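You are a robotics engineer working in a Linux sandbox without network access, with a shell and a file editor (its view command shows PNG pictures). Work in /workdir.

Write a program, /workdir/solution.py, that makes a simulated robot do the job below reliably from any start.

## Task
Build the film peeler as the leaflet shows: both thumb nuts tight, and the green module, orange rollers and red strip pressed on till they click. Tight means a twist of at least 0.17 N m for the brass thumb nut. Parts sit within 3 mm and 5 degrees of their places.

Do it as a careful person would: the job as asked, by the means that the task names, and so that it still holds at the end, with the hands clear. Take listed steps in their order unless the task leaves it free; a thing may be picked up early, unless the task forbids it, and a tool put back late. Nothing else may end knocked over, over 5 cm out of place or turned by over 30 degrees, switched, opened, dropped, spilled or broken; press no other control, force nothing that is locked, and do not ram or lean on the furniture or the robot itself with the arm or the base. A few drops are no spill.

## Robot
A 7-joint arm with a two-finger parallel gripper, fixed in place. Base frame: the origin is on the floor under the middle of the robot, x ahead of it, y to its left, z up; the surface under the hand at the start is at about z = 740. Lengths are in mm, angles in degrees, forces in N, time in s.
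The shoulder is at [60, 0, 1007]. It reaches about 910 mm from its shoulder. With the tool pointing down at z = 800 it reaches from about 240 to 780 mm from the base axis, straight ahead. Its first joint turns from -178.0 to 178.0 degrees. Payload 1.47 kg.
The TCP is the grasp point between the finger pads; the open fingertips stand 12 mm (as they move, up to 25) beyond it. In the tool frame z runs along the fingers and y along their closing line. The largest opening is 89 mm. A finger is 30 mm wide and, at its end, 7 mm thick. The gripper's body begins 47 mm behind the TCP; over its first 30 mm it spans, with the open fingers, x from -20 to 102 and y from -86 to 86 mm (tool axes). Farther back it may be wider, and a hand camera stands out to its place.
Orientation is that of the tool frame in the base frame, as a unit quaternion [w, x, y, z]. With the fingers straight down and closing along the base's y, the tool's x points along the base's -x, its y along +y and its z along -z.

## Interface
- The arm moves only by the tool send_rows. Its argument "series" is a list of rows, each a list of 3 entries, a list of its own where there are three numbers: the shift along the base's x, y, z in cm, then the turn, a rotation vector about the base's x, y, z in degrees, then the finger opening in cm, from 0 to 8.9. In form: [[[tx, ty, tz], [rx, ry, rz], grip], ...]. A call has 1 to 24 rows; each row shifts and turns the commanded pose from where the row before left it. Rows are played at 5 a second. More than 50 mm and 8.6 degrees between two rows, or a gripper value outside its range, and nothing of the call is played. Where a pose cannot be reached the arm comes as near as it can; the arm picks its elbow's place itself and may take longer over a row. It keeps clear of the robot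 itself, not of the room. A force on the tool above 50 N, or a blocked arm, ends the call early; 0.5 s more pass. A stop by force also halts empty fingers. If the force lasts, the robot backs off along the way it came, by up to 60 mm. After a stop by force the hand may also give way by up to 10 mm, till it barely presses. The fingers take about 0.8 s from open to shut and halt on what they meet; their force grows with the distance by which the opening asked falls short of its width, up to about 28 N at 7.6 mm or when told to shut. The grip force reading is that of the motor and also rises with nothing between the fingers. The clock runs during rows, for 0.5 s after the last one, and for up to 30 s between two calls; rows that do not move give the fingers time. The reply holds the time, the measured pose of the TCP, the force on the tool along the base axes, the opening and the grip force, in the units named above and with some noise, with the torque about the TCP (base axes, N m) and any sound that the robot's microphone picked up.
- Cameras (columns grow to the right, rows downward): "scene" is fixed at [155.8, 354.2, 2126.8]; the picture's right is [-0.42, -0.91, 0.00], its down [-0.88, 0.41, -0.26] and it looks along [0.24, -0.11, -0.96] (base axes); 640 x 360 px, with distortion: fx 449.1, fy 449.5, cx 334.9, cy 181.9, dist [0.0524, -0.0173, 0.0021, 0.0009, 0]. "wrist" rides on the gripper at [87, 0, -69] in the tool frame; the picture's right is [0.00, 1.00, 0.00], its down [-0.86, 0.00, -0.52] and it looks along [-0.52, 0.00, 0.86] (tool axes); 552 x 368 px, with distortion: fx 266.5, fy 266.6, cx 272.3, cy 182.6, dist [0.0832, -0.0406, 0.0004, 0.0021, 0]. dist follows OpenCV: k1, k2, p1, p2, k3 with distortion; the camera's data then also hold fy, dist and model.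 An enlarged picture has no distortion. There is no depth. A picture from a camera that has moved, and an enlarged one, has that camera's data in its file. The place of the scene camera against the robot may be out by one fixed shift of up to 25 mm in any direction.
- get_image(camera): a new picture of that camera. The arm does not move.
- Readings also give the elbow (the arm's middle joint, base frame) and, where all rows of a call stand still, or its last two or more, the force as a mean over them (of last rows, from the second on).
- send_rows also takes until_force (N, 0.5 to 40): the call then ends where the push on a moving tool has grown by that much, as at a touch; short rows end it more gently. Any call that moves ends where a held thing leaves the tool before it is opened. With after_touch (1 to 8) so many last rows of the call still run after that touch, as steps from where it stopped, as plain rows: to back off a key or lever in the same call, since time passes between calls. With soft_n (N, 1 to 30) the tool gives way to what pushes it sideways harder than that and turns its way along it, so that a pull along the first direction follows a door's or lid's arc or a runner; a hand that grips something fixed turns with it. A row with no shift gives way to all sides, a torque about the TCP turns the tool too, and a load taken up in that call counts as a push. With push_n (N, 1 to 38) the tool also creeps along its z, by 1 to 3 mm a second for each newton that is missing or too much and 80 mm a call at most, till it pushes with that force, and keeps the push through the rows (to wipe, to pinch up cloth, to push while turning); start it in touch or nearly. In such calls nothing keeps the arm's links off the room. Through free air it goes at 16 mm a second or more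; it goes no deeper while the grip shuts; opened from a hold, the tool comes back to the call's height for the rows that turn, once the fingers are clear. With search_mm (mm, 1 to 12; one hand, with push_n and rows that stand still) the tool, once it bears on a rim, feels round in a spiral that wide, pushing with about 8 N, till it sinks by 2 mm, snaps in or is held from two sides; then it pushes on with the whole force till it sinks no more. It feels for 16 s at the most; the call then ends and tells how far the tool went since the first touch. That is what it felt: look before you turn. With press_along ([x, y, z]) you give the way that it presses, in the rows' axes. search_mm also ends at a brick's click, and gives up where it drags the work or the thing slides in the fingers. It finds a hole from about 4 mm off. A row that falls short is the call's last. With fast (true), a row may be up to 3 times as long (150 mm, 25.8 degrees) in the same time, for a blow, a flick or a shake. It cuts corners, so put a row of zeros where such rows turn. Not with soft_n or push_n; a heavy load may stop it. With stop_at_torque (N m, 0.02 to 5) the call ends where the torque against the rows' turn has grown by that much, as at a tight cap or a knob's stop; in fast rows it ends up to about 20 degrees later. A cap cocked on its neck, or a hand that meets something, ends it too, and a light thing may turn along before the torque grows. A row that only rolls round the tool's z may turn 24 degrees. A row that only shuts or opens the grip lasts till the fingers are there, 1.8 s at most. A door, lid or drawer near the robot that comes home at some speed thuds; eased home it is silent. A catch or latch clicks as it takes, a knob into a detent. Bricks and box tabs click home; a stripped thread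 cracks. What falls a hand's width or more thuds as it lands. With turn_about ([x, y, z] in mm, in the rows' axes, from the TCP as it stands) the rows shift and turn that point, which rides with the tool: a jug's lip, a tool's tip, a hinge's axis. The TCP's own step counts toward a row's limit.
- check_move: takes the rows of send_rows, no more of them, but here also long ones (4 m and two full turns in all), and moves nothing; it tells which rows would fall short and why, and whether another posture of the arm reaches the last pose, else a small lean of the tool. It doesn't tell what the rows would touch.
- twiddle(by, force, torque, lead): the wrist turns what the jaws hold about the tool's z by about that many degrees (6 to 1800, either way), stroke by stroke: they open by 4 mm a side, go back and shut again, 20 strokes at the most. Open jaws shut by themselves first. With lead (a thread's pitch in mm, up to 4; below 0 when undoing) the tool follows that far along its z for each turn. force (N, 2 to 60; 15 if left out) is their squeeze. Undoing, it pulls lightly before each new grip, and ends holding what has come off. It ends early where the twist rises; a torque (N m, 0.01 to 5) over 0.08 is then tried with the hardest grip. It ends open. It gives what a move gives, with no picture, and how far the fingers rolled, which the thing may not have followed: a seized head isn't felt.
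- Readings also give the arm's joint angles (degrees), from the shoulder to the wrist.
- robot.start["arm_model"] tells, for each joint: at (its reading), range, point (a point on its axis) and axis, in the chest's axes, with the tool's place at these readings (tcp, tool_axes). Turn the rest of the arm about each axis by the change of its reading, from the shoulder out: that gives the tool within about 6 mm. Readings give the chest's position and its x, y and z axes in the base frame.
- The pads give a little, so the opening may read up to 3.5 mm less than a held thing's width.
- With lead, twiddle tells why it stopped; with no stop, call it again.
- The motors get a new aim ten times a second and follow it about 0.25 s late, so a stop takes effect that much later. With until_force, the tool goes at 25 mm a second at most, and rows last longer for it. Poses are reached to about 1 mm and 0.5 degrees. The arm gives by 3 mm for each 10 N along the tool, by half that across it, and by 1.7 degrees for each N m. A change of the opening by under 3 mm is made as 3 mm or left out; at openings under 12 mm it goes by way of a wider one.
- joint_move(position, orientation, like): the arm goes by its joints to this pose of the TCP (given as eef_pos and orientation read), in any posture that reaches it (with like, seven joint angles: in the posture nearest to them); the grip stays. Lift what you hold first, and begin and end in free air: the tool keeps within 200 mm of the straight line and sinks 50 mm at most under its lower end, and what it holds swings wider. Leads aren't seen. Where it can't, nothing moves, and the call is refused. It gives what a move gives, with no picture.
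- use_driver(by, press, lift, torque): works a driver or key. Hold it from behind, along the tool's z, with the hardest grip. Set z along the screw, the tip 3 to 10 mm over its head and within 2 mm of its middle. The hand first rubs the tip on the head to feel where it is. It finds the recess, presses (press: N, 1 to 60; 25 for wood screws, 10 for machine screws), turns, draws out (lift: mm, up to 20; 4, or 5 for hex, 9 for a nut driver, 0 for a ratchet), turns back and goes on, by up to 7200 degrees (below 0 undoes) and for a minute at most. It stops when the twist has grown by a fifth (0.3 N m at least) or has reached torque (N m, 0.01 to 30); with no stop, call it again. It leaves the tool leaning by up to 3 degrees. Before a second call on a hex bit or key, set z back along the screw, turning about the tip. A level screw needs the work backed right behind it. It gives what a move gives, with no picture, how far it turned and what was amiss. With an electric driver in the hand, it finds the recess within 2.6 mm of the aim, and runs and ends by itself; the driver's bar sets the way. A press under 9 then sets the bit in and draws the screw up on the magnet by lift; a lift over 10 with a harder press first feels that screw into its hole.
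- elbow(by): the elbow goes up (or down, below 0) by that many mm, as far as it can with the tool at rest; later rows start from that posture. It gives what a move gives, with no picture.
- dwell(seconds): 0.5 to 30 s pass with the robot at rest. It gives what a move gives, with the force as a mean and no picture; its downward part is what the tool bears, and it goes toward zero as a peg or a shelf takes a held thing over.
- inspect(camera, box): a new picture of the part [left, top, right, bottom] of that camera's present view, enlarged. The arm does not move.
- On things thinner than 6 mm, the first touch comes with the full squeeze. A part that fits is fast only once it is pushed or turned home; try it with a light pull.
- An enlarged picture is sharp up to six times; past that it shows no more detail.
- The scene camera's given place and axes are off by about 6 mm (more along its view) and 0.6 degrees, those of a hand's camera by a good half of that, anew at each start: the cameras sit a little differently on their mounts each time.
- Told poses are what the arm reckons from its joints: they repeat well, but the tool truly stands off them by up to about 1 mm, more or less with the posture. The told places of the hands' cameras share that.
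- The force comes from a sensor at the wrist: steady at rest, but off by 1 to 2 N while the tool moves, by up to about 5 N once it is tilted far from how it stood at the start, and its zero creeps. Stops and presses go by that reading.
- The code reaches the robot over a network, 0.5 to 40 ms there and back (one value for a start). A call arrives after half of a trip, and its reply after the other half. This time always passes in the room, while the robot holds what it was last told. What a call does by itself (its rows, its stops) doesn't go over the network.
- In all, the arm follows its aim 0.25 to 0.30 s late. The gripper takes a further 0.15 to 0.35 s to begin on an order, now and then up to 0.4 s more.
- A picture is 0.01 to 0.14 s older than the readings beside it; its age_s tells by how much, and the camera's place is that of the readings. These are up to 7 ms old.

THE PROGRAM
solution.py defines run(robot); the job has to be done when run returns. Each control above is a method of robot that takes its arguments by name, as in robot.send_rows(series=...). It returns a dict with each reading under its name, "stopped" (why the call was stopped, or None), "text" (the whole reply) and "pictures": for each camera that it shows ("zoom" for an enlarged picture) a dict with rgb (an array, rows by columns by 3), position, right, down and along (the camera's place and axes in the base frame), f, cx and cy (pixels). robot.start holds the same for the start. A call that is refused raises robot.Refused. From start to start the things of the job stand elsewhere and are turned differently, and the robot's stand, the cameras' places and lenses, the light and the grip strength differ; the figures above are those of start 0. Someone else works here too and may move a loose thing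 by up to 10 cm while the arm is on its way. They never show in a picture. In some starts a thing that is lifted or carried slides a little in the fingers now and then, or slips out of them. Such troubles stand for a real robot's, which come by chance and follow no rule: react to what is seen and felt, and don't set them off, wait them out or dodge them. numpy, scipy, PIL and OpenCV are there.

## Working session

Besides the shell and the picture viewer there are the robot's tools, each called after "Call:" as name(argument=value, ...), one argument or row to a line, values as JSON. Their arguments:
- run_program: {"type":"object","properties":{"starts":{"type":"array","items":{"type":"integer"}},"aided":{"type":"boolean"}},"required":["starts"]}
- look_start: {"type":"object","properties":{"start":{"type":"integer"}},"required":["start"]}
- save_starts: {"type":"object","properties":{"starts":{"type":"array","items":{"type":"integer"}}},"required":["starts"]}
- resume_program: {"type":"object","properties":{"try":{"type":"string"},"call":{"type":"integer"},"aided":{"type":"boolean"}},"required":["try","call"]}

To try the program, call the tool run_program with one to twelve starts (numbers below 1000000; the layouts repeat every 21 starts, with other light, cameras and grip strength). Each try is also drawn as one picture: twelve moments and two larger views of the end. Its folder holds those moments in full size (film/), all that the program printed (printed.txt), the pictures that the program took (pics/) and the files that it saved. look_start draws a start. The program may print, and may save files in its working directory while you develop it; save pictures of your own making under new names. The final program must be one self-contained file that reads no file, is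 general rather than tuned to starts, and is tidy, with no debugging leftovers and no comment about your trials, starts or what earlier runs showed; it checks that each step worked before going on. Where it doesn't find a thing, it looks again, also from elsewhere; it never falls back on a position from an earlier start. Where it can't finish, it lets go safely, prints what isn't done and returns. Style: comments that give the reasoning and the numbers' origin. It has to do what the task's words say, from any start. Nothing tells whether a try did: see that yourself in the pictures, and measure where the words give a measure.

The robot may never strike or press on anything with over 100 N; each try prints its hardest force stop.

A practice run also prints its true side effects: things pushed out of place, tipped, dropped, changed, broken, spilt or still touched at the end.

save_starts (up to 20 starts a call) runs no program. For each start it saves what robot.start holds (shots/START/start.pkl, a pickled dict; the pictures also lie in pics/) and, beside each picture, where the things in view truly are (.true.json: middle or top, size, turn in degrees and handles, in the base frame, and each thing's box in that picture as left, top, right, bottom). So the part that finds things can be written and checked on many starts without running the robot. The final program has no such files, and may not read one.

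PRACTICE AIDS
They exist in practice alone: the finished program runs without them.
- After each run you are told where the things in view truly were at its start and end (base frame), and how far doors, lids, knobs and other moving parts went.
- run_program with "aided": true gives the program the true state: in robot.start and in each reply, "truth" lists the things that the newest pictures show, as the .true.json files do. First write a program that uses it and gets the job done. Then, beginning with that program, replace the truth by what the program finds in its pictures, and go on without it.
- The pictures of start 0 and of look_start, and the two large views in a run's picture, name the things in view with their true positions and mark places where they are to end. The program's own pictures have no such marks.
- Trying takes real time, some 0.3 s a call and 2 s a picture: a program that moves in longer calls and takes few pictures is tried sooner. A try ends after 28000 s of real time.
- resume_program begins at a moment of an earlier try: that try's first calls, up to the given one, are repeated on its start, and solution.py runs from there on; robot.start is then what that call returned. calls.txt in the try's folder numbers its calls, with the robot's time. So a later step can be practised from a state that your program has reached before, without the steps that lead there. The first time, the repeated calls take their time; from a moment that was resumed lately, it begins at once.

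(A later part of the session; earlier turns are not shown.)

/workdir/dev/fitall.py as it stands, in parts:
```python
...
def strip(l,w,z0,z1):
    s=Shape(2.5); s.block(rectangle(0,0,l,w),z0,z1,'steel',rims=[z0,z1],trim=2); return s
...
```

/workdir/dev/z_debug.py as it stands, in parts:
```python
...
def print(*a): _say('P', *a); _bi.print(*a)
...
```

Call:
run_program(
  starts=[1,2,4,6,12,13,14,15,16,17,18,19],
)

```text
start 1: the program ran to its end; ended at 1067 s after 431 calls; force stops 0; side effects: none; picture: runs/014_start1/film.png
truly, at the start (base frame, mm): servo frame middle [686.0, 520.0, 752.0], turned -177.0 degrees; clamp bar middle [368.0, 546.0, 744.0], turned -100.0 degrees; blue servo middle [787.0, -66.0, 757.0], turned -128.0 degrees; black pinch roller middle [653.0, 271.0, 750.0], turned 74.0 degrees; blue servo middle [525.0, -27.0, 757.0], turned -178.0 degrees; black pinch roller middle [585.0, 15.0, 750.0], turned -32.0 degrees; blue servo middle [511.0, -171.0, 757.0], turned 168.0 degrees; black pinch roller middle [633.0, -41.0, 750.0], turned 58.0 degrees; blue servo middle [522.0, -79.0, 757.0], turned -69.0 degrees; black pinch roller middle [299.0, -31.0, 750.0], turned 60.0 degrees; brass thumb nut middle [617.0, 385.0, 747.0], turned 27.0 degrees; brass thumb nut middle [596.0, 616.0, 747.0], turned 59.0 degrees; orange drive roller middle [583.0, -114.0, 750.0], turned -94.0 degrees; orange drive roller middle [398.0, 87.0, 750.0], turned -70.0 degrees; orange drive roller middle [469.0, -145.0, 750.0], turned 73.0 degrees; orange drive roller middle [660.0, 53.0, 750.0], turned 31.0 degrees
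truly, at the end (base frame, mm): servo frame middle [520.0, 220.0, 768.0], turned -90.0 degrees; clamp bar middle [509.0, 220.0, 784.0], turned -90.0 degrees; blue servo middle [520.0, 201.0, 773.0], turned -90.0 degrees; black pinch roller middle [552.0, 275.0, 795.0], turned 59.0 degrees; blue servo middle [520.0, 275.0, 773.0], turned -90.0 degrees; black pinch roller middle [552.0, 239.0, 795.0], turned -35.0 degrees; blue servo middle [520.0, 165.0, 773.0], turned -90.0 degrees; black pinch roller middle [552.0, 201.0, 795.0], turned 66.0 degrees; blue servo middle [520.0, 239.0, 773.0], turned -90.0 degrees; black pinch roller middle [552.0, 165.0, 795.0], turned 64.0 degrees; brass thumb nut middle [510.0, 310.0, 795.0], turned -74.0 degrees; brass thumb nut middle [509.0, 130.0, 795.0], turned 3.0 degrees; orange drive roller middle [528.0, 201.0, 795.0], turned -78.0 degrees; orange drive roller middle [528.0, 275.0, 795.0], turned -76.0 degrees; orange drive roller middle [528.0, 165.0, 795.0], turned 97.0 degrees; orange drive roller middle [528.0, 239.0, 795.0], turned 27.0 degrees
Setback: the arm was stopped in row 10: the held thing left the tool.
Setback: the arm was stopped in row 8: the held thing left the tool.
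The film peeler is built.

start 2: the program ran to its end; ended at 954 s after 381 calls; force stops 0; side effects: none; picture: runs/014_start2/film.png
truly, at the start (base frame, mm): servo frame middle [339.0, 451.0, 752.0], turned -19.0 degrees; clamp bar middle [707.0, 496.0, 744.0], turned -91.0 degrees; blue servo middle [403.0, 302.0, 757.0], turned -85.0 degrees; black pinch roller middle [443.0, 65.0, 750.0], turned 144.0 degrees; blue servo middle [505.0, 20.0, 757.0], turned -117.0 degrees; black pinch roller middle [637.0, -67.0, 750.0], turned 85.0 degrees; blue servo middle [581.0, -112.0, 757.0], turned -68.0 degrees; black pinch roller middle [359.0, -87.0, 750.0], turned 109.0 degrees; blue servo middle [787.0, -35.0, 757.0], turned 128.0 degrees; black pinch roller middle [738.0, -124.0, 750.0], turned -87.0 degrees; brass thumb nut middle [588.0, 589.0, 747.0], turned -8.0 degrees; brass thumb nut middle [587.0, 418.0, 747.0], turned 84.0 degrees; orange drive roller middle [489.0, -127.0, 750.0], turned 26.0 degrees; orange drive roller middle [431.0, -42.0, 750.0], turned 131.0 degrees; orange drive roller middle [442.0, 167.0, 750.0], turned 47.0 degrees; orange drive roller middle [613.0, -185.0, 750.0], turned 4.0 degrees
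truly, at the end (base frame, mm): servo frame middle [519.0, 219.0, 768.0], turned -91.0 degrees; clamp bar middle [509.0, 220.0, 784.0], turned -91.0 degrees; blue servo middle [519.0, 275.0, 773.0], turned -91.0 degrees; black pinch roller middle [552.0, 274.0, 795.0], turned 133.0 degrees; blue servo middle [520.0, 238.0, 773.0], turned -91.0 degrees; black pinch roller middle [552.0, 238.0, 795.0], turned 93.0 degrees; blue servo middle [519.0, 201.0, 773.0], turned -91.0 degrees; black pinch roller middle [551.0, 201.0, 795.0], turned 123.0 degrees; blue servo middle [518.0, 164.0, 773.0], turned -90.0 degrees; black pinch roller middle [550.0, 164.0, 795.0], turned -71.0 degrees; brass thumb nut middle [508.0, 130.0, 795.0], turned -87.0 degrees; brass thumb nut middle [510.0, 310.0, 795.0], turned -18.0 degrees; orange drive roller middle [527.0, 201.0, 795.0], turned 47.0 degrees; orange drive roller middle [528.0, 238.0, 795.0], turned 137.0 degrees; orange drive roller middle [527.0, 275.0, 795.0], turned 24.0 degrees; orange drive roller middle [526.0, 164.0, 795.0], turned 10.0 degrees
The film peeler is built.

start 4: the program ran to its end; ended at 1306 s after 588 calls; force stops 0; side effects: none; picture: runs/014_start4/film.png
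truly, at the start (base frame, mm): servo frame middle [507.0, 416.0, 752.0], turned 82.0 degrees; clamp bar middle [772.0, 468.0, 744.0], turned -25.0 degrees; blue servo middle [583.0, -178.0, 757.0], turned -109.0 degrees; black pinch roller middle [428.0, -161.0, 750.0], turned 94.0 degrees; blue servo middle [607.0, 10.0, 757.0], turned -78.0 degrees; black pinch roller middle [776.0, -187.0, 750.0], turned 16.0 degrees; blue servo middle [469.0, 7.0, 757.0], turned 179.0 degrees; black pinch roller middle [479.0, 104.0, 750.0], turned 173.0 degrees; blue servo middle [698.0, -123.0, 757.0], turned -149.0 degrees; black pinch roller middle [691.0, -181.0, 750.0], turned 28.0 degrees; brass thumb nut middle [622.0, 576.0, 747.0], turned 80.0 degrees; brass thumb nut middle [470.0, 209.0, 747.0], turned 109.0 degrees; orange drive roller middle [698.0, 16.0, 750.0], turned 159.0 degrees; orange drive roller middle [581.0, -103.0, 750.0], turned -101.0 degrees; orange drive roller middle [886.0, -86.0, 750.0], turned 180.0 degrees; orange drive roller middle [769.0, -80.0, 750.0], turned -163.0 degrees
truly, at the end (base frame, mm): servo frame middle [570.0, 170.0, 768.0], turned -90.0 degrees; clamp bar middle [560.0, 170.0, 784.0], turned 90.0 degrees; blue servo middle [571.0, 115.0, 773.0], turned -90.0 degrees; black pinch roller middle [603.0, 152.0, 795.0], turned 115.0 degrees; black pinch roller middle [602.0, 115.0, 795.0], turned 31.0 degrees; black pinch roller middle [602.0, 226.0, 795.0], turned 159.0 degrees; black pinch roller middle [602.0, 189.0, 795.0], turned 35.0 degrees; brass thumb nut middle [560.0, 80.0, 795.0], turned 25.0 degrees; brass thumb nut middle [559.0, 260.0, 795.0], turned 21.0 degrees; orange drive roller middle [578.0, 226.0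, 795.0], turned 163.0 degrees; orange drive roller middle [578.0, 189.0, 795.0], turned -82.0 degrees; orange drive roller middle [914.0, -125.0, 750.0], turned 121.0 degrees; orange drive roller middle [579.0, 152.0, 795.0], turned -151.0 degrees; red keeper strip middle [686.0, 117.0, 745.0], turned 94.0 degrees; green driver module middle [640.0, 170.0, 765.0], turned -90.0 degrees; leaflet middle [874.0, 113.0, 873.0], turned -57.0 degrees
Setback: the fingers met something on their way to the orange roller.
Setback: the fingers met something on their way to the orange roller.
Setback: the fingers met something on their way to the orange roller.
Setback: the fingers met something on their way to the orange roller.
Setback: the fingers met something on their way to the orange roller.
Setback: the fingers met something on their way to the orange roller.
Setback: the fingers met something on their way to the orange roller.
Setback: the fingers met something on their way to the orange roller.
Setback: the fingers met something on their way to the orange roller.
Stopped: the fingers met something on their way to the orange roller. Not done: orange roller, red strip.

start 6: the program ran to its end; ended at 1159 s after 460 calls; force stops 0; side effects: none; picture: runs/014_start6/film.png
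truly, at the start (base frame, mm): servo frame middle [515.0, 527.0, 752.0], turned -88.0 degrees; clamp bar middle [591.0, 659.0, 744.0], turned 89.0 degrees; blue servo middle [415.0, 3.0, 757.0], turned -111.0 degrees; black pinch roller middle [535.0, -117.0, 750.0], turned -50.0 degrees; blue servo middle [399.0, 204.0, 757.0], turned 167.0 degrees; black pinch roller middle [580.0, 16.0, 750.0], turned -110.0 degrees; blue servo middle [394.0, 119.0, 757.0], turned 64.0 degrees; black pinch roller middle [689.0, -55.0, 750.0], turned 96.0 degrees; blue servo middle [636.0, 107.0, 757.0], turned -111.0 degrees; black pinch roller middle [481.0, 19.0, 750.0], turned 164.0 degrees; brass thumb nut middle [366.0, 499.0, 747.0], turned 76.0 degrees; brass thumb nut middle [323.0, 444.0, 747.0], turned 101.0 degrees; orange drive roller middle [470.0, 93.0, 750.0], turned -50.0 degrees; orange drive roller middle [521.0, 120.0, 750.0], turned -172.0 degrees; orange drive roller middle [621.0, -42.0, 750.0], turned -93.0 degrees; orange drive roller middle [758.0, -110.0, 750.0], turned 129.0 degrees
truly, at the end (base frame, mm): servo frame middle [519.0, 269.0, 768.0], turned -90.0 degrees; clamp bar middle [509.0, 270.0, 784.0], turned 90.0 degrees; blue servo middle [520.0, 215.0, 773.0], turned -90.0 degrees; black pinch roller middle [551.0, 215.0, 795.0], turned -5.0 degrees; blue servo middle [519.0, 325.0, 773.0], turned -90.0 degrees; black pinch roller middle [551.0, 325.0, 795.0], turned -117.0 degrees; blue servo middle [519.0, 251.0, 773.0], turned -89.0 degrees; black pinch roller middle [552.0, 252.0, 795.0], turned 101.0 degrees; blue servo middle [519.0, 288.0, 773.0], turned -90.0 degrees; black pinch roller middle [551.0, 288.0, 795.0], turned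 164.0 degrees; brass thumb nut middle [509.0, 180.0, 795.0], turned -4.0 degrees; brass thumb nut middle [508.0, 360.0, 795.0], turned -14.0 degrees; orange drive roller middle [527.0, 288.0, 795.0], turned -69.0 degrees; orange drive roller middle [527.0, 325.0, 795.0], turned 143.0 degrees; orange drive roller middle [527.0, 251.0, 795.0], turned -81.0 degrees; orange drive roller middle [528.0, 215.0, 795.0], turned 138.0 degrees
Setback: the arm was stopped in row 8: the held thing left the tool.
Setback: the frame does not sit on its place.
Setback: the arm was stopped in row 15: the held thing left the tool.
The film peeler is built.

start 12: the program ran to its end; ended at 1035 s after 411 calls; force stops 0; side effects: none; picture: runs/014_start12/film.png
truly, at the start (base frame, mm): servo frame middle [482.0, 319.0, 752.0], turned -9.0 degrees; clamp bar middle [750.0, 389.0, 744.0], turned -3.0 degrees; blue servo middle [804.0, -354.0, 757.0], turned 147.0 degrees; black pinch roller middle [432.0, 59.0, 750.0], turned -19.0 degrees; blue servo middle [750.0, -12.0, 757.0], turned -132.0 degrees; black pinch roller middle [586.0, -155.0, 750.0], turned -142.0 degrees; blue servo middle [440.0, -49.0, 757.0], turned 141.0 degrees; black pinch roller middle [776.0, -269.0, 750.0], turned -21.0 degrees; blue servo middle [675.0, -203.0, 757.0], turned -97.0 degrees; black pinch roller middle [577.0, -229.0, 750.0], turned -77.0 degrees; brass thumb nut middle [735.0, 38.0, 747.0], turned -174.0 degrees; brass thumb nut middle [832.0, 287.0, 747.0], turned 39.0 degrees; orange drive roller middle [501.0, 35.0, 750.0], turned 39.0 degrees; orange drive roller middle [358.0, -268.0, 750.0], turned 96.0 degrees; orange drive roller middle [476.0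, -274.0, 750.0], turned -156.0 degrees; orange drive roller middle [654.0, -346.0, 750.0], turned 85.0 degrees
truly, at the end (base frame, mm): servo frame middle [570.0, 20.0, 768.0], turned -90.0 degrees; clamp bar middle [560.0, 20.0, 784.0], turned 90.0 degrees; blue servo middle [571.0, -35.0, 773.0], turned -90.0 degrees; black pinch roller middle [602.0, 75.0, 795.0], turned -27.0 degrees; blue servo middle [570.0, 39.0, 773.0], turned -90.0 degrees; black pinch roller middle [602.0, 38.0, 795.0], turned -129.0 degrees; blue servo middle [570.0, 75.0, 773.0], turned -90.0 degrees; black pinch roller middle [603.0, -35.0, 795.0], turned 6.0 degrees; blue servo middle [571.0, 1.0, 773.0], turned -90.0 degrees; black pinch roller middle [602.0, 2.0, 795.0], turned -49.0 degrees; brass thumb nut middle [560.0, 110.0, 795.0], turned 154.0 degrees; brass thumb nut middle [560.0, -70.0, 795.0], turned 82.0 degrees; orange drive roller middle [578.0, 75.0, 795.0], turned 29.0 degrees; orange drive roller middle [579.0, -36.0, 795.0], turned 142.0 degrees; orange drive roller middle [578.0, 39.0, 795.0], turned -121.0 degrees; orange drive roller middle [579.0, 1.0, 795.0], turned 102.0 degrees
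The film peeler is built.

start 13: the program ran to its end; ended at 982 s after 402 calls; force stops 1, the hardest at 50 N; side effects: none; picture: runs/014_start13/film.png
truly, at the start (base frame, mm): servo frame middle [709.0, 422.0, 752.0], turned -137.0 degrees; clamp bar middle [513.0, 396.0, 744.0], turned -69.0 degrees; blue servo middle [518.0, 96.0, 757.0], turned -51.0 degrees; black pinch roller middle [743.0, 31.0, 750.0], turned 160.0 degrees; blue servo middle [733.0, -166.0, 757.0], turned 24.0 degrees; black pinch roller middle [680.0, -230.0, 750.0], turned 96.0 degrees; blue servo middle [729.0, -29.0, 757.0], turned -41.0 degrees; black pinch roller middle [722.0, -107.0, 750.0], turned -30.0 degrees; blue servo middle [590.0, -78.0, 757.0], turned -92.0 degrees; black pinch roller middle [546.0, -170.0, 750.0], turned -90.0 degrees; brass thumb nut middle [446.0, 208.0, 747.0], turned -48.0 degrees; brass thumb nut middle [631.0, 553.0, 747.0], turned -155.0 degrees; orange drive roller middle [666.0, -151.0, 750.0], turned 175.0 degrees; orange drive roller middle [487.0, -121.0, 750.0], turned -145.0 degrees; orange drive roller middle [456.0, 74.0, 750.0], turned -152.0 degrees; orange drive roller middle [488.0, 1.0, 750.0], turned -27.0 degrees
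truly, at the end (base frame, mm): servo frame middle [620.0, 170.0, 768.0], turned -90.0 degrees; clamp bar middle [610.0, 170.0, 784.0], turned -90.0 degrees; blue servo middle [620.0, 225.0, 773.0], turned -90.0 degrees; black pinch roller middle [652.0, 225.0, 795.0], turned 156.0 degrees; blue servo middle [621.0, 114.0, 773.0], turned -90.0 degrees; black pinch roller middle [653.0, 115.0, 795.0], turned 51.0 degrees; blue servo middle [620.0, 188.0, 773.0], turned -90.0 degrees; black pinch roller middle [653.0, 189.0, 795.0], turned -25.0 degrees; blue servo middle [621.0, 152.0, 773.0], turned -90.0 degrees; black pinch roller middle [653.0, 152.0, 795.0], turned -62.0 degrees; brass thumb nut middle [610.0, 260.0, 795.0], turned -170.0 degrees; brass thumb nut middle [610.0, 80.0, 795.0], turned 126.0 degrees; orange drive roller middle [629.0, 152.0, 795.0], turned -167.0 degrees; orange drive roller middle [629.0, 114.0, 795.0], turned -133.0 degrees; orange drive roller middle [628.0, 225.0, 795.0], turned -162.0 degrees; orange drive roller middle [628.0, 189.0, 795.0], turned -22.0 degrees
Setback: the fingers shut to 0.0 mm at the thumb nut.
The film peeler is built.

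start 14: the program ran to its end; ended at 1074 s after 406 calls; force stops 0; side effects: none; picture: runs/014_start14/film.png
truly, at the start (base frame, mm): servo frame middle [446.0, 402.0, 752.0], turned 134.0 degrees; clamp bar middle [667.0, 409.0, 744.0], turned 27.0 degrees; blue servo middle [644.0, 137.0, 757.0], turned 82.0 degrees; black pinch roller middle [645.0, 91.0, 750.0], turned -58.0 degrees; blue servo middle [398.0, 73.0, 757.0], turned 101.0 degrees; black pinch roller middle [615.0, -190.0, 750.0], turned -160.0 degrees; blue servo middle [340.0, -18.0, 757.0], turned 39.0 degrees; black pinch roller middle [642.0, -98.0, 750.0], turned -44.0 degrees; blue servo middle [783.0, -169.0, 757.0], turned -144.0 degrees; black pinch roller middle [437.0, -213.0, 750.0], turned -17.0 degrees; brass thumb nut middle [522.0, 560.0, 747.0], turned -47.0 degrees; brass thumb nut middle [697.0, 240.0, 747.0], turned 154.0 degrees; orange drive roller middle [452.0, -161.0, 750.0], turned 44.0 degrees; orange drive roller middle [549.0, -30.0, 750.0], turned -115.0 degrees; orange drive roller middle [452.0, -99.0, 750.0], turned 143.0 degrees; orange drive roller middle [725.0, -184.0, 750.0], turned 62.0 degrees
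truly, at the end (base frame, mm): servo frame middle [519.0, 120.0, 768.0], turned -90.0 degrees; clamp bar middle [508.0, 120.0, 784.0], turned 91.0 degrees; blue servo middle [519.0, 175.0, 773.0], turned -89.0 degrees; black pinch roller middle [550.0, 175.0, 795.0], turned -63.0 degrees; blue servo middle [520.0, 101.0, 773.0], turned -89.0 degrees; black pinch roller middle [551.0, 102.0, 795.0], turned -141.0 degrees; blue servo middle [520.0, 139.0, 773.0], turned -89.0 degrees; black pinch roller middle [551.0, 138.0, 795.0], turned -30.0 degrees; blue servo middle [520.0, 65.0, 773.0], turned -89.0 degrees; black pinch roller middle [552.0, 65.0, 795.0], turned 15.0 degrees; brass thumb nut middle [509.0, 30.0, 795.0], turned -139.0 degrees; brass thumb nut middle [508.0, 210.0, 795.0], turned 46.0 degrees; orange drive roller middle [528.0, 101.0, 795.0], turned 61.0 degrees; orange drive roller middle [527.0, 175.0, 795.0], turned -108.0 degrees; orange drive roller middle [528.0, 139.0, 795.0], turned 149.0 degrees; orange drive roller middle [528.0, 65.0, 795.0], turned 78.0 degrees
The film peeler is built.

start 15: the program ran to its end; ended at 1065 s after 397 calls; force stops 0; side effects: none; picture: runs/014_start15/film.png
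truly, at the start (base frame, mm): servo frame middle [470.0, 395.0, 752.0], turned 170.0 degrees; clamp bar middle [447.0, 609.0, 744.0], turned 48.0 degrees; blue servo middle [496.0, -108.0, 757.0], turned 97.0 degrees; black pinch roller middle [429.0, -186.0, 750.0], turned -175.0 degrees; blue servo middle [617.0, 0.0, 757.0], turned -8.0 degrees; black pinch roller middle [566.0, -133.0, 750.0], turned -127.0 degrees; blue servo middle [621.0, -83.0, 757.0], turned -162.0 degrees; black pinch roller middle [642.0, 92.0, 750.0], turned 160.0 degrees; blue servo middle [462.0, 49.0, 757.0], turned -55.0 degrees; black pinch roller middle [718.0, -49.0, 750.0], turned 76.0 degrees; brass thumb nut middle [724.0, 516.0, 747.0], turned 92.0 degrees; brass thumb nut middle [616.0, 444.0, 747.0], turned 68.0 degrees; orange drive roller middle [735.0, -101.0, 750.0], turned -46.0 degrees; orange drive roller middle [357.0, -53.0, 750.0], turned -3.0 degrees; orange drive roller middle [536.0, -40.0, 750.0], turned 142.0 degrees; orange drive roller middle [375.0, 155.0, 750.0], turned -15.0 degrees
truly, at the end (base frame, mm): servo frame middle [519.0, 220.0, 768.0], turned -91.0 degrees; clamp bar middle [508.0, 220.0, 784.0], turned 90.0 degrees; blue servo middle [519.0, 166.0, 773.0], turned -90.0 degrees; black pinch roller middle [550.0, 165.0, 795.0], turned 173.0 degrees; blue servo middle [520.0, 239.0, 773.0], turned -91.0 degrees; black pinch roller middle [551.0, 202.0, 795.0], turned -109.0 degrees; blue servo middle [519.0, 202.0, 773.0], turned -91.0 degrees; black pinch roller middle [551.0, 275.0, 795.0], turned 152.0 degrees; blue servo middle [520.0, 275.0, 773.0], turned -90.0 degrees; black pinch roller middle [551.0, 239.0, 795.0], turned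 90.0 degrees; brass thumb nut middle [508.0, 130.0, 795.0], turned 99.0 degrees; brass thumb nut middle [509.0, 310.0, 795.0], turned -27.0 degrees; orange drive roller middle [527.0, 166.0, 795.0], turned -36.0 degrees; orange drive roller middle [527.0, 202.0, 795.0], turned 14.0 degrees; orange drive roller middle [528.0, 239.0, 795.0], turned 138.0 degrees; orange drive roller middle [528.0, 276.0, 795.0], turned -44.0 degrees
The film peeler is built.

start 16: the program ran to its end; ended at 997 s after 410 calls; force stops 0; side effects: none; picture: runs/014_start16/film.png
truly, at the start (base frame, mm): servo frame middle [735.0, 118.0, 752.0], turned 69.0 degrees; clamp bar middle [620.0, 195.0, 744.0], turned 86.0 degrees; blue servo middle [334.0, -378.0, 757.0], turned -178.0 degrees; black pinch roller middle [437.0, -416.0, 750.0], turned 18.0 degrees; blue servo middle [612.0, -384.0, 757.0], turned 138.0 degrees; black pinch roller middle [316.0, -448.0, 750.0], turned 135.0 degrees; blue servo middle [675.0, -386.0, 757.0], turned -136.0 degrees; black pinch roller middle [433.0, -303.0, 750.0], turned -21.0 degrees; blue servo middle [514.0, -510.0, 757.0], turned -104.0 degrees; black pinch roller middle [528.0, -391.0, 750.0], turned -134.0 degrees; brass thumb nut middle [360.0, 77.0, 747.0], turned 63.0 degrees; brass thumb nut middle [442.0, -65.0, 747.0], turned 68.0 degrees; orange drive roller middle [397.0, -546.0, 750.0], turned 56.0 degrees; orange drive roller middle [685.0, -208.0, 750.0], turned -128.0 degrees; orange drive roller middle [563.0, -474.0, 750.0], turned -86.0 degrees; orange drive roller middle [665.0, -467.0, 750.0], turned 170.0 degrees
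truly, at the end (base frame, mm): servo frame middle [520.0, -230.0, 768.0], turned -90.0 degrees; clamp bar middle [509.0, -229.0, 784.0], turned -90.0 degrees; blue servo middle [520.0, -248.0, 773.0], turned -90.0 degrees; black pinch roller middle [552.0, -248.0, 795.0], turned 69.0 degrees; blue servo middle [519.0, -174.0, 773.0], turned -90.0 degrees; black pinch roller middle [552.0, -284.0, 795.0], turned -167.0 degrees; blue servo middle [520.0, -285.0, 773.0], turned -91.0 degrees; black pinch roller middle [552.0, -175.0, 795.0], turned 23.0 degrees; blue servo middle [520.0, -211.0, 773.0], turned -90.0 degrees; black pinch roller middle [552.0, -211.0, 795.0], turned -98.0 degrees; brass thumb nut middle [509.0, -320.0, 795.0], turned 6.0 degrees; brass thumb nut middle [509.0, -140.0, 795.0], turned 21.0 degrees; orange drive roller middle [528.0, -248.0, 795.0], turned 112.0 degrees; orange drive roller middle [527.0, -174.0, 795.0], turned -108.0 degrees; orange drive roller middle [528.0, -211.0, 795.0], turned -39.0 degrees; orange drive roller middle [528.0, -285.0, 795.0], turned -149.0 degrees
The film peeler is built.

start 17: the program ran to its end; ended at 1141 s after 453 calls; force stops 1, the hardest at 50 N; side effects: none; picture: runs/014_start17/film.png
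truly, at the start (base frame, mm): servo frame middle [579.0, 572.0, 752.0], turned 82.0 degrees; clamp bar middle [685.0, 431.0, 744.0], turned 91.0 degrees; blue servo middle [760.0, 191.0, 757.0], turned -163.0 degrees; black pinch roller middle [601.0, -12.0, 750.0], turned 168.0 degrees; blue servo middle [668.0, -9.0, 757.0], turned 47.0 degrees; black pinch roller middle [745.0, -71.0, 750.0], turned -33.0 degrees; blue servo middle [606.0, -75.0, 757.0], turned -84.0 degrees; black pinch roller middle [496.0, -38.0, 750.0], turned 21.0 degrees; blue servo middle [354.0, 163.0, 757.0], turned -165.0 degrees; black pinch roller middle [648.0, -126.0, 750.0], turned 174.0 degrees; brass thumb nut middle [674.0, 612.0, 747.0], turned -116.0 degrees; brass thumb nut middle [483.0, 437.0, 747.0], turned -7.0 degrees; orange drive roller middle [679.0, 43.0, 750.0], turned 70.0 degrees; orange drive roller middle [739.0, 78.0, 750.0], turned -90.0 degrees; orange drive roller middle [759.0, 24.0, 750.0], turned 21.0 degrees; orange drive roller middle [582.0, 57.0, 750.0], turned -79.0 degrees
truly, at the end (base frame, mm): servo frame middle [570.0, 220.0, 768.0], turned -90.0 degrees; clamp bar middle [559.0, 220.0, 784.0], turned 90.0 degrees; blue servo middle [571.0, 165.0, 773.0], turned -90.0 degrees; black pinch roller middle [602.0, 275.0, 795.0], turned 172.0 degrees; blue servo middle [570.0, 275.0, 773.0], turned -90.0 degrees; black pinch roller middle [602.0, 202.0, 795.0], turned -41.0 degrees; blue servo middle [570.0, 202.0, 773.0], turned -90.0 degrees; black pinch roller middle [602.0, 238.0, 795.0], turned 29.0 degrees; blue servo middle [571.0, 239.0, 773.0], turned -90.0 degrees; black pinch roller middle [602.0, 165.0, 795.0], turned -169.0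 degrees; brass thumb nut middle [559.0, 130.0, 795.0], turned -133.0 degrees; brass thumb nut middle [560.0, 310.0, 795.0], turned -108.0 degrees; orange drive roller middle [579.0, 239.0, 795.0], turned 57.0 degrees; orange drive roller middle [578.0, 202.0, 795.0], turned -103.0 degrees; orange drive roller middle [579.0, 165.0, 795.0], turned 5.0 degrees; orange drive roller middle [578.0, 275.0, 795.0], turned -49.0 degrees
Setback: the clamp bar does not sit on its place.
Setback: the fingers shut to 20.8 mm at the orange roller.
The film peeler is built.

start 18: the program ran to its end; ended at 963 s after 358 calls; force stops 0; side effects: none; picture: runs/014_start18/film.png
truly, at the start (base frame, mm): servo frame middle [374.0, 421.0, 752.0], turned -100.0 degrees; clamp bar middle [589.0, 421.0, 744.0], turned -65.0 degrees; blue servo middle [575.0, -12.0, 757.0], turned -53.0 degrees; black pinch roller middle [663.0, -172.0, 750.0], turned 63.0 degrees; blue servo middle [616.0, -83.0, 757.0], turned -60.0 degrees; black pinch roller middle [435.0, -102.0, 750.0], turned 144.0 degrees; blue servo middle [783.0, -122.0, 757.0], turned -18.0 degrees; black pinch roller middle [534.0, -104.0, 750.0], turned -106.0 degrees; blue servo middle [711.0, -65.0, 757.0], turned -133.0 degrees; black pinch roller middle [513.0, 7.0, 750.0], turned 161.0 degrees; brass thumb nut middle [452.0, 427.0, 747.0], turned -134.0 degrees; brass thumb nut middle [707.0, 77.0, 747.0], turned 18.0 degrees; orange drive roller middle [512.0, 325.0, 750.0], turned 102.0 degrees; orange drive roller middle [580.0, -158.0, 750.0], turned 42.0 degrees; orange drive roller middle [408.0, -160.0, 750.0], turned 65.0 degrees; orange drive roller middle [361.0, 115.0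, 750.0], turned 134.0 degrees
truly, at the end (base frame, mm): servo frame middle [520.0, 170.0, 768.0], turned -90.0 degrees; clamp bar middle [510.0, 171.0, 784.0], turned -90.0 degrees; blue servo middle [520.0, 226.0, 773.0], turned -90.0 degrees; black pinch roller middle [553.0, 116.0, 795.0], turned 85.0 degrees; blue servo middle [521.0, 189.0, 773.0], turned -90.0 degrees; black pinch roller middle [553.0, 152.0, 795.0], turned 160.0 degrees; blue servo middle [521.0, 116.0, 773.0], turned -91.0 degrees; black pinch roller middle [553.0, 189.0, 795.0], turned -82.0 degrees; blue servo middle [521.0, 152.0, 773.0], turned -90.0 degrees; black pinch roller middle [552.0, 226.0, 795.0], turned 154.0 degrees; brass thumb nut middle [510.0, 80.0, 795.0], turned 149.0 degrees; brass thumb nut middle [510.0, 260.0, 795.0], turned -69.0 degrees; orange drive roller middle [528.0, 226.0, 795.0], turned 71.0 degrees; orange drive roller middle [529.0, 152.0, 795.0], turned 58.0 degrees; orange drive roller middle [529.0, 115.0, 795.0], turned 91.0 degrees; orange drive roller middle [529.0, 189.0, 795.0], turned 112.0 degrees
The film peeler is built.

start 19: the program ran to its end; ended at 1272 s after 465 calls; force stops 0; side effects: none; picture: runs/014_start19/film.png
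truly, at the start (base frame, mm): servo frame middle [703.0, 363.0, 752.0], turned -99.0 degrees; clamp bar middle [586.0, 289.0, 744.0], turned -72.0 degrees; blue servo middle [580.0, -261.0, 757.0], turned 168.0 degrees; black pinch roller middle [439.0, -320.0, 750.0], turned -8.0 degrees; blue servo middle [658.0, -12.0, 757.0], turned 175.0 degrees; black pinch roller middle [781.0, -334.0, 750.0], turned 55.0 degrees; blue servo middle [720.0, -260.0, 757.0], turned 91.0 degrees; black pinch roller middle [492.0, -294.0, 750.0], turned -109.0 degrees; blue servo middle [601.0, -427.0, 757.0], turned 123.0 degrees; black pinch roller middle [513.0, -201.0, 750.0], turned -11.0 degrees; brass thumb nut middle [518.0, 216.0, 747.0], turned 87.0 degrees; brass thumb nut middle [657.0, 84.0, 747.0], turned -173.0 degrees; orange drive roller middle [390.0, -229.0, 750.0], turned -168.0 degrees; orange drive roller middle [595.0, -366.0, 750.0], turned 15.0 degrees; orange drive roller middle [377.0, -31.0, 750.0], turned 67.0 degrees; orange drive roller middle [547.0, -433.0, 750.0], turned -83.0 degrees
truly, at the end (base frame, mm): servo frame middle [517.0, -31.0, 768.0], turned -89.0 degrees; clamp bar middle [506.0, -31.0, 784.0], turned -89.0 degrees; blue servo middle [517.0, -12.0, 773.0], turned -89.0 degrees; black pinch roller middle [549.0, -49.0, 795.0], turned 27.0 degrees; blue servo middle [516.0, 24.0, 773.0], turned -89.0 degrees; black pinch roller middle [550.0, -85.0, 795.0], turned 87.0 degrees; blue servo middle [518.0, -49.0, 773.0], turned -89.0 degrees; black pinch roller middle [549.0, -12.0, 795.0], turned -71.0 degrees; blue servo middle [519.0, -86.0, 773.0], turned -89.0 degrees; black pinch roller middle [548.0, 25.0, 795.0],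 turned 20.0 degrees; brass thumb nut middle [508.0, -121.0, 795.0], turned 21.0 degrees; brass thumb nut middle [505.0, 59.0, 795.0], turned 116.0 degrees; orange drive roller middle [525.0, -12.0, 795.0], turned -136.0 degrees; orange drive roller middle [526.0, -49.0, 795.0], turned 46.0 degrees; orange drive roller middle [524.0, 25.0, 795.0], turned 73.0 degrees; orange drive roller middle [527.0, -86.0, 795.0], turned -160.0 degrees
Setback: the clamp bar does not go down on to its place.
Setback: the fingers shut to 0.0 mm at the pinch roller.
The film peeler is built.
```

```bash
cd /workdir; cp -r src dev/src_v3
ls runs/014_start1 | head -30; ls runs/014_start1/film; tail -n1 runs/014_start*/log.txt | paste - - - 
```

```text
calls.txt
film
film.png
fit_0008_base.jpg
fit_0008_base.pkl
fit_0011_base.jpg
fit_0011_base.pkl
fit_0014_base.jpg
fit_0014_base.pkl
fit_0017_base.jpg
fit_0017_base.pkl
fit_0020_base.jpg
fit_0020_base.pkl
fit_0023_base.jpg
fit_0023_base.pkl
fit_0045_module.jpg
fit_0045_module.pkl
fit_0051_base.jpg
fit_0051_base.pkl
fit_0051_module.jpg
fit_0051_module.pkl
fit_0058_module.jpg
fit_0058_module.pkl
fit_0063_frame.jpg
fit_0063_frame.pkl
fit_0078_frame.jpg
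fit_0078_frame.pkl
fit_0084_base.jpg
fit_0084_base.pkl
fit_0084_frame.jpg
00_0s.png
01_24s.png
02_68s.png
03_95s.png
04_124s.png
05_178s.png
06_222s.png
07_312s.png
08_504s.png
09_715s.png
10_985s.png
11_1067s.png
==> runs/014_start1/log.txt <==	real 3016 cpu 47	
==> runs/014_start12/log.txt <==	real 2893 cpu 36	
==> runs/014_start13/log.txt <==	real 2755 cpu 45	
==> runs/014_start14/log.txt <==	real 3044 cpu 39	
==> runs/014_start15/log.txt <==	real 3104 cpu 35	
==> runs/014_start16/log.txt <==	real 2815 cpu 54	
==> runs/014_start17/log.txt <==	real 3086 cpu 51	
==> runs/014_start18/log.txt <==	real 2870 cpu 34	
==> runs/014_start19/log.txt <==	real 3485 cpu 56	
==> runs/014_start2/log.txt <==	real 2693 cpu 33	
==> runs/014_start4/log.txt <==	real 3157 cpu 92	
==> runs/014_start6/log.txt <==	real 3093 cpu 62	
```

View /workdir/runs/014_start1/film.png

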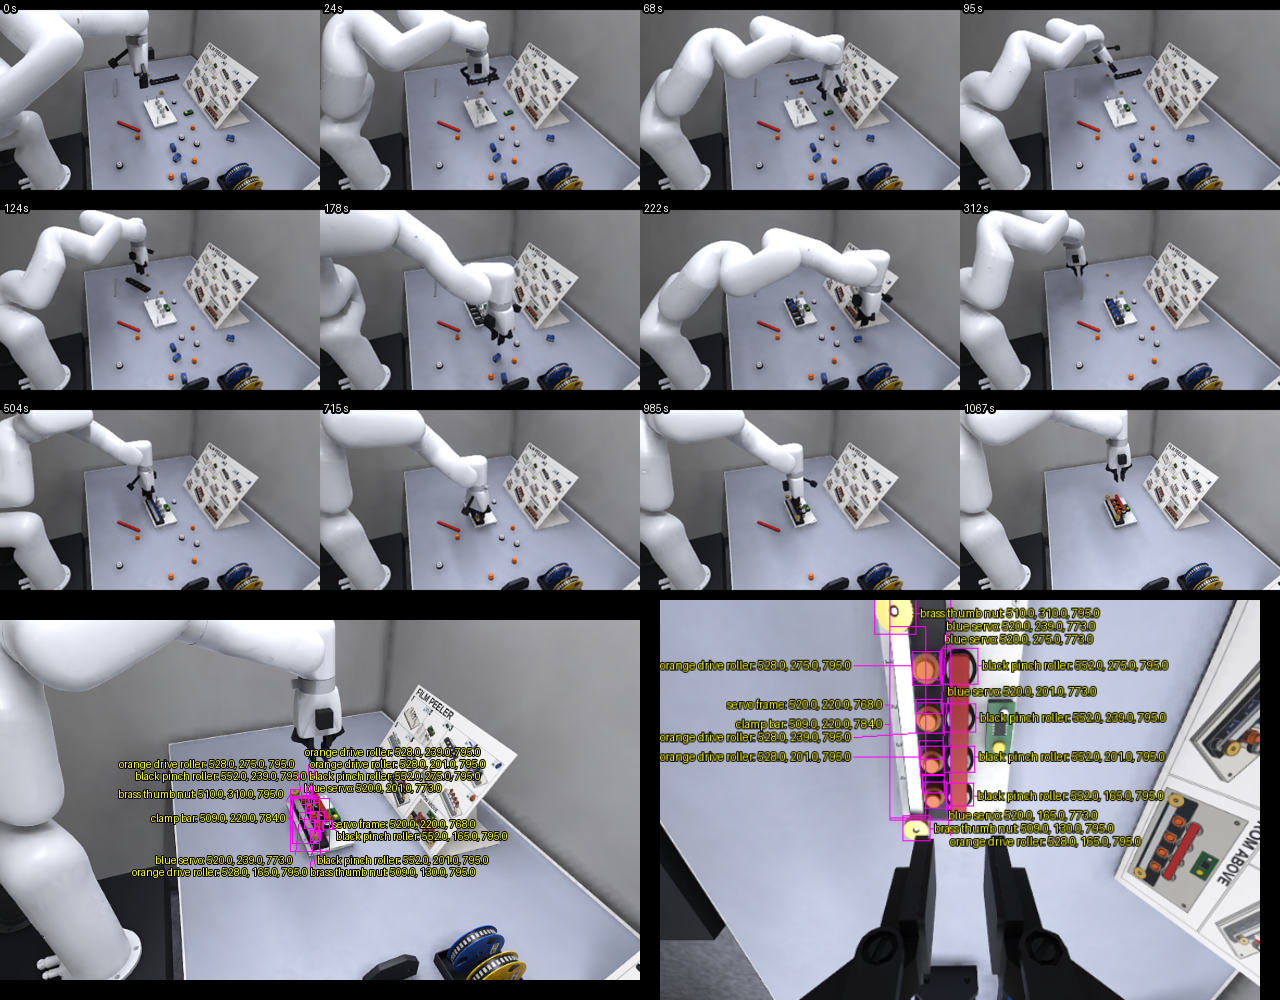

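```bash
cd /workdir; grep -n 'Setback\|Stopped' runs/014_start4/log.txt | head -3; n=$(grep -n 'Setback' runs/014_start4/log.txt | head -1 | cut -d: -f1); sed -n "$((n-45)),$((n+45))p" runs/014_start4/log.txt | grep -v 'get_image\|inspect\|^N    c' | cut -c1-250
```

```text
563:P Setback: the fingers met something on their way to the orange roller.
596:P Setback: the fingers met something on their way to the orange roller.
787:P Setback: the fingers met something on their way to the orange roller.
  fit orange roller [-0.18  0.09  0.13  0.42  0.19  0.  ] score 0.88 n91 l0
choose -> roller(582,-103,740 y30 l0 s0.92) FIT w13.9 at0 op21 tilt0 roll-4 end0 left0 cost0.1 cpu0
 #318 send16 t875  [578.4, -101.2, 878.5] F [-0.6, -0.2, 1.0] g 20.5 j [9, 18, -22, 111, 8, 53, -2]  
  fit orange roller [0.21 0.17 0.   0.   0.   0.01] score 0.84 n101 l0
  fit orange roller [0.34 0.17 0.   0.   0.   0.01] score 0.66 n59 l180
approach -> ok cpu0
TAKE roller(582,-104,740 y165 l0 s0.84) FIT w13.9 at0 op21 tilt0 roll-4 end0 left0 cost0.0
 #321 send3 t877  [578.4, -102.9, 808.3] F [-0.2, -0.1, 0.7] g 20.5 j [7, 25, -20, 114, 12, 43, -5]  
 #322 send8 t879 {'until_force': 3} [577.5, -102.3, 778.4] F [-0.5, 0.2, 0.8] g 20.5 j [8, 28, -20, 114, 15, 40, -7]  
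 #323 send2 t881  [577.9, -102.5, 779.3] F [-0.3, 0.0, 0.6] g 14.1 j [8, 28, -20, 115, 15, 40, -6]  
INSERT orange roller
 #324 send24 t886  [574.5, 188.6, 839.9] F [-0.2, -0.2, 0.7] g 14.1 j [30, 24, -11, 108, 6, 49, 17]  
  fit orange roller [ 0.64 -0.9   0.    0.   -0.   -0.  ] score 0.65 n60 l0
  fit base [ 0.6  -0.05 -0.44 -0.   -0.   -0.08] score 0.94 n143 l0
 #327 send2 t887  [576.2, 188.6, 834.5] F [-2.4, -0.7, 5.1] g 14.1 j [30, 24, -11, 108, 6, 48, 17]  
 #328 send10 t889 {'until_force': 3} [576.3, 188.7, 834.5] F [-0.7, -0.2, 1.4] g 14.1 j [30, 24, -11, 108, 6, 48, 17] STOP row 5: touch 
N    lowered 10.61
 #329 send6 t897 {'push_n': 30, 'search_mm': 2} [566.8, 185.0, 826.9] F [-1.0, -0.6, 2.5] g 14.1 j [32, 22, -12, 114, 4, 42, 19] STOP row 6: it sank and bears again, or is held from two sides ['the tool went since the first touch: [-9.3, -3.6, -7.2]'
N    searched 3.21
 #330 send6 t907 {'push_n': 30, 'search_mm': 3} [574.1, 188.9, 821.3] F [0.3, 1.2, 2.5] g 13.6 j [30, 24, -11, 113, 5, 40, 18] STOP row 6: it sank and bears again, or is held from two sides ['the tool went since the first touch: [6.2, 3.5, -5.7]', 'h
N    searched -2.36
N    home -2.36
 #331 send2 t909  [574.1, 188.9, 820.5] F [-0.4, -0.2, 0.8] g 21.1 j [30, 24, -11, 113, 5, 40, 18]  
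 #332 send4 t910  [571.4, 189.0, 866.2] F [-0.6, 0.0, 0.6] g 21.1 j [31, 19, -11, 112, 3, 46, 19]  
  fit orange roller [-0.75  0.73  0.74 -0.66 -0.1  -0.  ] score 0.82 n94 l0
choose -> roller(769,-81,740 y90 l0 s0.94) FETCH w20.8 at0 op31 tilt0 roll7 end0 left0 cost1.1 cpu0
 #335 send16 t915  [763.2, -80.2, 867.1] F [-0.5, 0.2, 0.6] g 31.2 j [-2, 60, -11, 42, 10, 78, -10]  
  fit orange roller [-0.23 -0.08  0.    0.    0.   -0.01] score 0.85 n101 l0
  fit orange roller [-0.32 -0.07  0.    0.   -0.   -0.01] score 0.68 n59 l180
approach -> ok cpu1
TAKE roller(770,-80,740 y28 l0 s0.85) FETCH w20.8 at0 op31 tilt0 roll4 end0 left0 cost1.1
 #338 send3 t917  [764.0, -79.4, 797.3] F [-0.5, -0.1, 1.4] g 31.2 j [-2, 64, -11, 48, 10, 70, -8]  
 #339 send8 t918 {'until_force': 3} [764.6, -79.5, 795.7] F [-0.5, 0.0, 1.1] g 31.2 j [-2, 63, -11, 48, 10, 69, -8] STOP row 3: touch 
 #340 send2 t919  [763.5, -79.6, 795.7] F [-0.2, -0.1, 0.7] g 31.2 j [-2, 63, -11, 49, 10, 69, -8]  
 #341 send4 t921  [763.6, -79.4, 840.4] F [-0.4, 0.1, 0.4] g 31.2 j [-2, 61, -11, 44, 10, 75, -7]  
P Setback: the fingers met something on their way to the orange roller.
SEARCH roller(770,-80,740 y28 l0 s0.85)
 #342 send4 t922  [757.8, -79.3, 914.7] F [-0.8, -0.4, 0.6] g 31.2 j [-3, 60, -11, 35, 9, 86, -7]  
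 #343 send11 t926  [776.7, -86.3, 999.2] F [-0.2, 0.1, 0.6] g 88.9 j [10, 42, -24, 59, 5, 64, 34]  
LOOK_ROUND [770.01 -80.52 750.29]
 #345 send20 t931  [758.4, -96.1, 857.3] F [-0.3, 0.2, 0.7] g 88.9 j [3, 62, -26, 44, 24, 78, 110]  
 #348 send20 t935  [755.6, -67.4, 857.2] F [0.2, -0.1, 1.0] g 88.9 j [15, 43, -23, 83, 4, 41, 38]  
 #351 send16 t939  [753.5, -89.6, 857.0] F [-0.4, 0.1, 0.6] g 88.9 j [-17, 41, 9, 83, 10, 41, -46]  
look_round -> roller(769,-80,740 y-59 l0 s0.83) cpu4
choose -> roller(769,-80,740 y-59 l0 s0.83) FETCH w20.8 at0 op31 tilt0 roll-22 end0 left0 cost1.4 cpu0
 #354 send15 t948  [764.1, -77.5, 867.1] F [-0.6, 0.1, 1.1] g 31.2 j [-3, 61, -9, 41, 8, 79, 20]  
  fit orange roller [ 0.26 -0.14  0.    0.    0.    0.  ] score 0.86 n101 l0
approach -> ok cpu1
TAKE roller(769,-80,740 y-59 l0 s0.86) FETCH w20.8 at0 op31 tilt0 roll-22 end0 left0 cost1.0
 #357 send3 t950  [764.3, -77.7, 796.7] F [0.0, 0.1, 0.9] g 31.2 j [-3, 63, -8, 48, 8, 69, 19]  
 #358 send8 t952 {'until_force': 3} [764.1, -78.1, 772.2] F [-1.5, -0.3, 0.9] g 31.2 j [-3, 65, -8, 49, 8, 67, 19] STOP row 8: touch 
 #359 send2 t953  [764.1, -78.0, 772.4] F [-1.5, -0.5, 0.5] g 31.2 j [-3, 65, -8, 49, 8, 67, 19]  
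 #360 send4 t954  [764.0, -77.7, 818.3] F [0.2, -0.2, 0.7] g 31.2 j [-3, 62, -8, 47, 8, 72, 20]  
P Setback: the fingers met something on their way to the orange roller.
SEARCH roller(769,-80,740 y-59 l0 s0.86)
 #361 send6 t956  [758.0, -76.9, 914.7] F [-0.4, 0.3, 0.8] g 31.2 j [-4, 59, -8, 36, 7, 85, 20]  
 #362 send7 t958  [776.2, -86.1, 1000.0] F [-0.3, 0.3, 0.9] g 88.4 j [6, 42, -17, 59, -1, 64, 36]  
LOOK_ROUND [770.11 -79.83 750.29]
 #364 send20 t963  [758.7, -95.1, 857.7] F [-0.5, -0.3, 0.3] g 88.4 j [1, 61, -21, 44, 19, 78, 112]  
 #367 send20 t967  [756.3, -66.4, 858.0] F [-0.5, 0.1, 0.9] g 88.4 j [9, 42, -16, 83, -4, 41, 43]  
 #370 send17 t972  [754.0, -87.9, 857.7] F [-0.4, 0.0, 1.0] g 88.4 j [-22, 42, 17, 83, 2, 41, -42]  
```

```bash
cd /workdir; sed -n "596,900p" runs/014_start4/log.txt | grep -v 'get_image\|inspect\|^N    c\|^  fit' | grep -B3 -A3 'until_force\|^P\|TAKE' | cut -c1-200 | grep 'TAKE\|until_force\|^P\|send3 ' | head -70
```

```text
P Setback: the fingers met something on their way to the orange roller.
TAKE roller(769,-80,740 y19 l0 s0.83) FETCH w13.9 at0 op24 tilt0 roll-7 end0 left0 cost1.7
 #376 send3 t982  [763.4, -78.9, 810.0] F [-0.6, 0.5, 0.7] g 24.0 j [-7, 62, 0, 48, 0, 70, 7]  
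 #377 send8 t984 {'until_force': 3} [763.2, -79.2, 781.7] F [-0.3, 0.3, 1.3] g 24.0 j [-7, 63, 0, 50, 0, 67, 7] STOP row 8: touch 
 #381 send14 t991 {'until_force': 2} [723.7, -69.4, 783.2] F [-0.5, 0.3, 1.2] g 14.1 j [-7, 51, 2, 71, -2, 58, 1] STOP row 9: touch 
TAKE roller(729,-71,740 y26 l0 s0.81) FIT w13.9 at0 op21 tilt0 roll2 end0 left0 cost0.0
 #387 send3 t997  [725.2, -70.5, 808.1] F [-0.4, 0.1, 0.8] g 20.9 j [-7, 50, 2, 70, -2, 60, -1]  
 #388 send8 t1000 {'until_force': 3} [724.9, -70.2, 778.5] F [-0.5, 0.5, 1.0] g 20.9 j [-7, 52, 2, 71, -2, 57, -1]  
 #394 send10 t1010 {'until_force': 3} [575.4, 152.1, 823.3] F [-0.6, 0.5, 2.1] g 14.1 j [11, 23, 6, 112, -4, 45, 20]  
 #395 send2 t1011 {'until_force': 4} [575.4, 152.1, 823.4] F [-0.9, 0.6, 1.9] g 14.1 j [11, 23, 6, 112, -4, 45, 20] STOP row 2: touch 
 #396 send8 t1013 {'until_force': 12} [575.5, 152.4, 823.4] F [-0.8, 0.3, 1.6] g 14.1 j [11, 23, 6, 111, -4, 45, 20] STOP row 8: touch 
 #397 send11 t1016 {'until_force': 20} [575.7, 152.5, 822.1] F [-0.4, 0.1, 1.1] g 14.1 j [11, 23, 6, 112, -4, 45, 19] STOP row 11: touch ['heard: snap']
TAKE roller(901,-112,740 y-106 l0 s0.52) FETCH w20.8 at0 op31 tilt40 roll5 end40 left0 cost6.3
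 #456 send3 t1102  [875.2, -111.2, 796.8] F [-4.0, 0.4, 5.3] g 31.9 j [-10, 65, 4, 63, 6, 12, -13]  
 #457 send8 t1103 {'until_force': 3} [876.4, -112.4, 793.9] F [-0.6, -0.7, 1.6] g 31.2 j [-10, 66, 4, 62, 6, 12, -13] STOP row 3: touch 
P Setback: the fingers met something on their way to the orange roller.
TAKE roller(910,-123,740 y-112 l0 s0.72) FETCH w13.9 at0 op24 tilt50 roll24 end50 left0 cost8.0
 #477 send3 t1133  [880.0, -131.3, 801.8] F [-0.3, 0.6, 0.4] g 24.4 j [-30, 72, 35, 62, 1, 10, -47]  
 #478 send8 t1135 {'until_force': 3} [890.1, -128.0, 793.5] F [-0.4, 0.3, 0.9] g 24.4 j [-28, 75, 34, 56, 1, 12, -46] STOP row 6: touch 
P Setback: the fingers met something on their way to the orange roller.
TAKE roller(911,-123,740 y-64 l0 s0.72) FETCH w13.9 at0 op24 tilt50 roll-16 end50 left0 cost8.6
 #498 send3 t1167  [882.8, -109.1, 801.0] F [-0.2, 0.8, 0.7] g 23.5 j [17, 74, -37, 62, 37, 7, 8]  
 #499 send8 t1169 {'until_force': 3} [884.9, -111.5, 798.5] F [0.1, 0.4, 0.8] g 23.5 j [16, 75, -37, 61, 36, 7, 9] STOP row 3: touch 
P Setback: the fingers met something on their way to the orange roller.
TAKE roller(911,-124,740 y-35 l0 s0.70) FETCH w20.8 at0 op31 tilt50 roll18 end50 left0 cost8.4
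 #520 send3 t1200  [882.1, -128.8, 788.8] F [0.1, 0.3, 0.9] g 30.4 j [-23, 70, 25, 61, 19, 6, -52]  
 #521 send8 t1202 {'until_force': 3} [887.0, -128.4, 784.7] F [0.6, 0.6, 0.8] g 30.4 j [-22, 72, 24, 58, 19, 7, -52] STOP row 4: touch 
```

```bash
cd /workdir; python3 - <<'E'
import re,glob
# all 'feel' calls directly after TAKE: how they ended
for f in sorted(glob.glob('runs/014_start*/log.txt')):
    L=[l for l in open(f) if 'get_image' not in l and 'inspect' not in l]
    n=t=0
    for i,l in enumerate(L):
        if l.startswith('TAKE'):
            n+=1
            if 'STOP' in L[i+2]:
                t+=1
                if '014_start4/' not in f: print(f[5:16], l[:75].strip(), '|', re.sub(r' j \[.*?\]','',L[i+2][:170]).strip())
    print(f,n,t)
E
```

```text
014_start1/ TAKE roller(396,86,739 y7 l0 s0.83) FIT w13.9 at0 op21 tilt0 roll-8 end0 le | #328 send8 t896 {'until_force': 3} [391.5, 84.7, 776.2] F [-0.7, -0.3, 0.8] g 21.8 STOP row 8: touch
runs/014_start1/log.txt 23 1
runs/014_start12/log.txt 23 0
runs/014_start13/log.txt 22 0
014_start14 TAKE servo(784,-170,740 y-143 l0 s0.88) FETCH w17.9 at0 op28 tilt10 roll-40 | #152 send8 t278 {'until_force': 3} [782.4, -167.7, 768.1] F [0.0, 0.3, -0.6] g 28.0 STOP row 8: touch
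014_start14 TAKE bar(667,410,740 y28 l0 s0.92) FETCH w13.6 at-28 op24 tilt0 roll-6 end0 | #179 send8 t336 {'until_force': 3} [641.9, 396.9, 765.6] F [0.1, 0.2, -0.2] g 24.9 STOP row 8: touch
runs/014_start14/log.txt 23 2
014_start15 TAKE roller(566,-134,739 y71 l0 s0.94) FIT w15 at0 op22 tilt0 roll-4 end0 l | #279 send8 t872 {'until_force': 3} [565.1, -132.0, 777.2] F [0.4, -0.3, 0.4] g 22.0 STOP row 8: touch
runs/014_start15/log.txt 21 1
014_start16 TAKE roller(437,-417,740 y128 l0 s0.90) FIT w15 at0 op22 tilt0 roll-5 end0 | #276 send8 t772 {'until_force': 3} [436.8, -417.2, 777.6] F [0.1, -0.1, 0.7] g 22.0 STOP row 8: touch
runs/014_start16/log.txt 20 1
runs/014_start17/log.txt 25 0
014_start18 TAKE roller(534,-105,740 y67 l0 s0.94) FIT w15 at0 op22 tilt0 roll-11 end0 | #226 send8 t728 {'until_force': 3} [533.9, -104.8, 776.7] F [0.2, -0.2, 0.8] g 22.0 STOP row 8: touch
014_start18 TAKE roller(435,-103,740 y73 l0 s0.92) FIT w15 at0 op22 tilt0 roll-2 end0 l | #243 send8 t769 {'until_force': 3} [434.2, -103.7, 777.0] F [0.0, -0.3, 1.0] g 21.7 STOP row 8: touch
runs/014_start18/log.txt 19 2
runs/014_start19/log.txt 24 0
runs/014_start2/log.txt 21 0
runs/014_start4/log.txt 29 10
014_start6/ TAKE roller(690,-55,740 y175 l0 s0.92) FIT w15 at0 op22 tilt0 roll0 end0 le | #332 send8 t938 {'until_force': 3} [688.5, -55.7, 776.9] F [0.7, -0.2, 0.5] g 21.6 STOP row 8: touch
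014_start6/ TAKE roller(550,-90,740 y155 l0 s0.93) FIT w15 at0 op22 tilt0 roll0 end0 le | #360 send8 t985 {'until_force': 3} [550.2, -90.3, 777.1] F [0.6, -0.2, 0.6] g 22.0 STOP row 8: touch
runs/014_start6/log.txt 25 2
```

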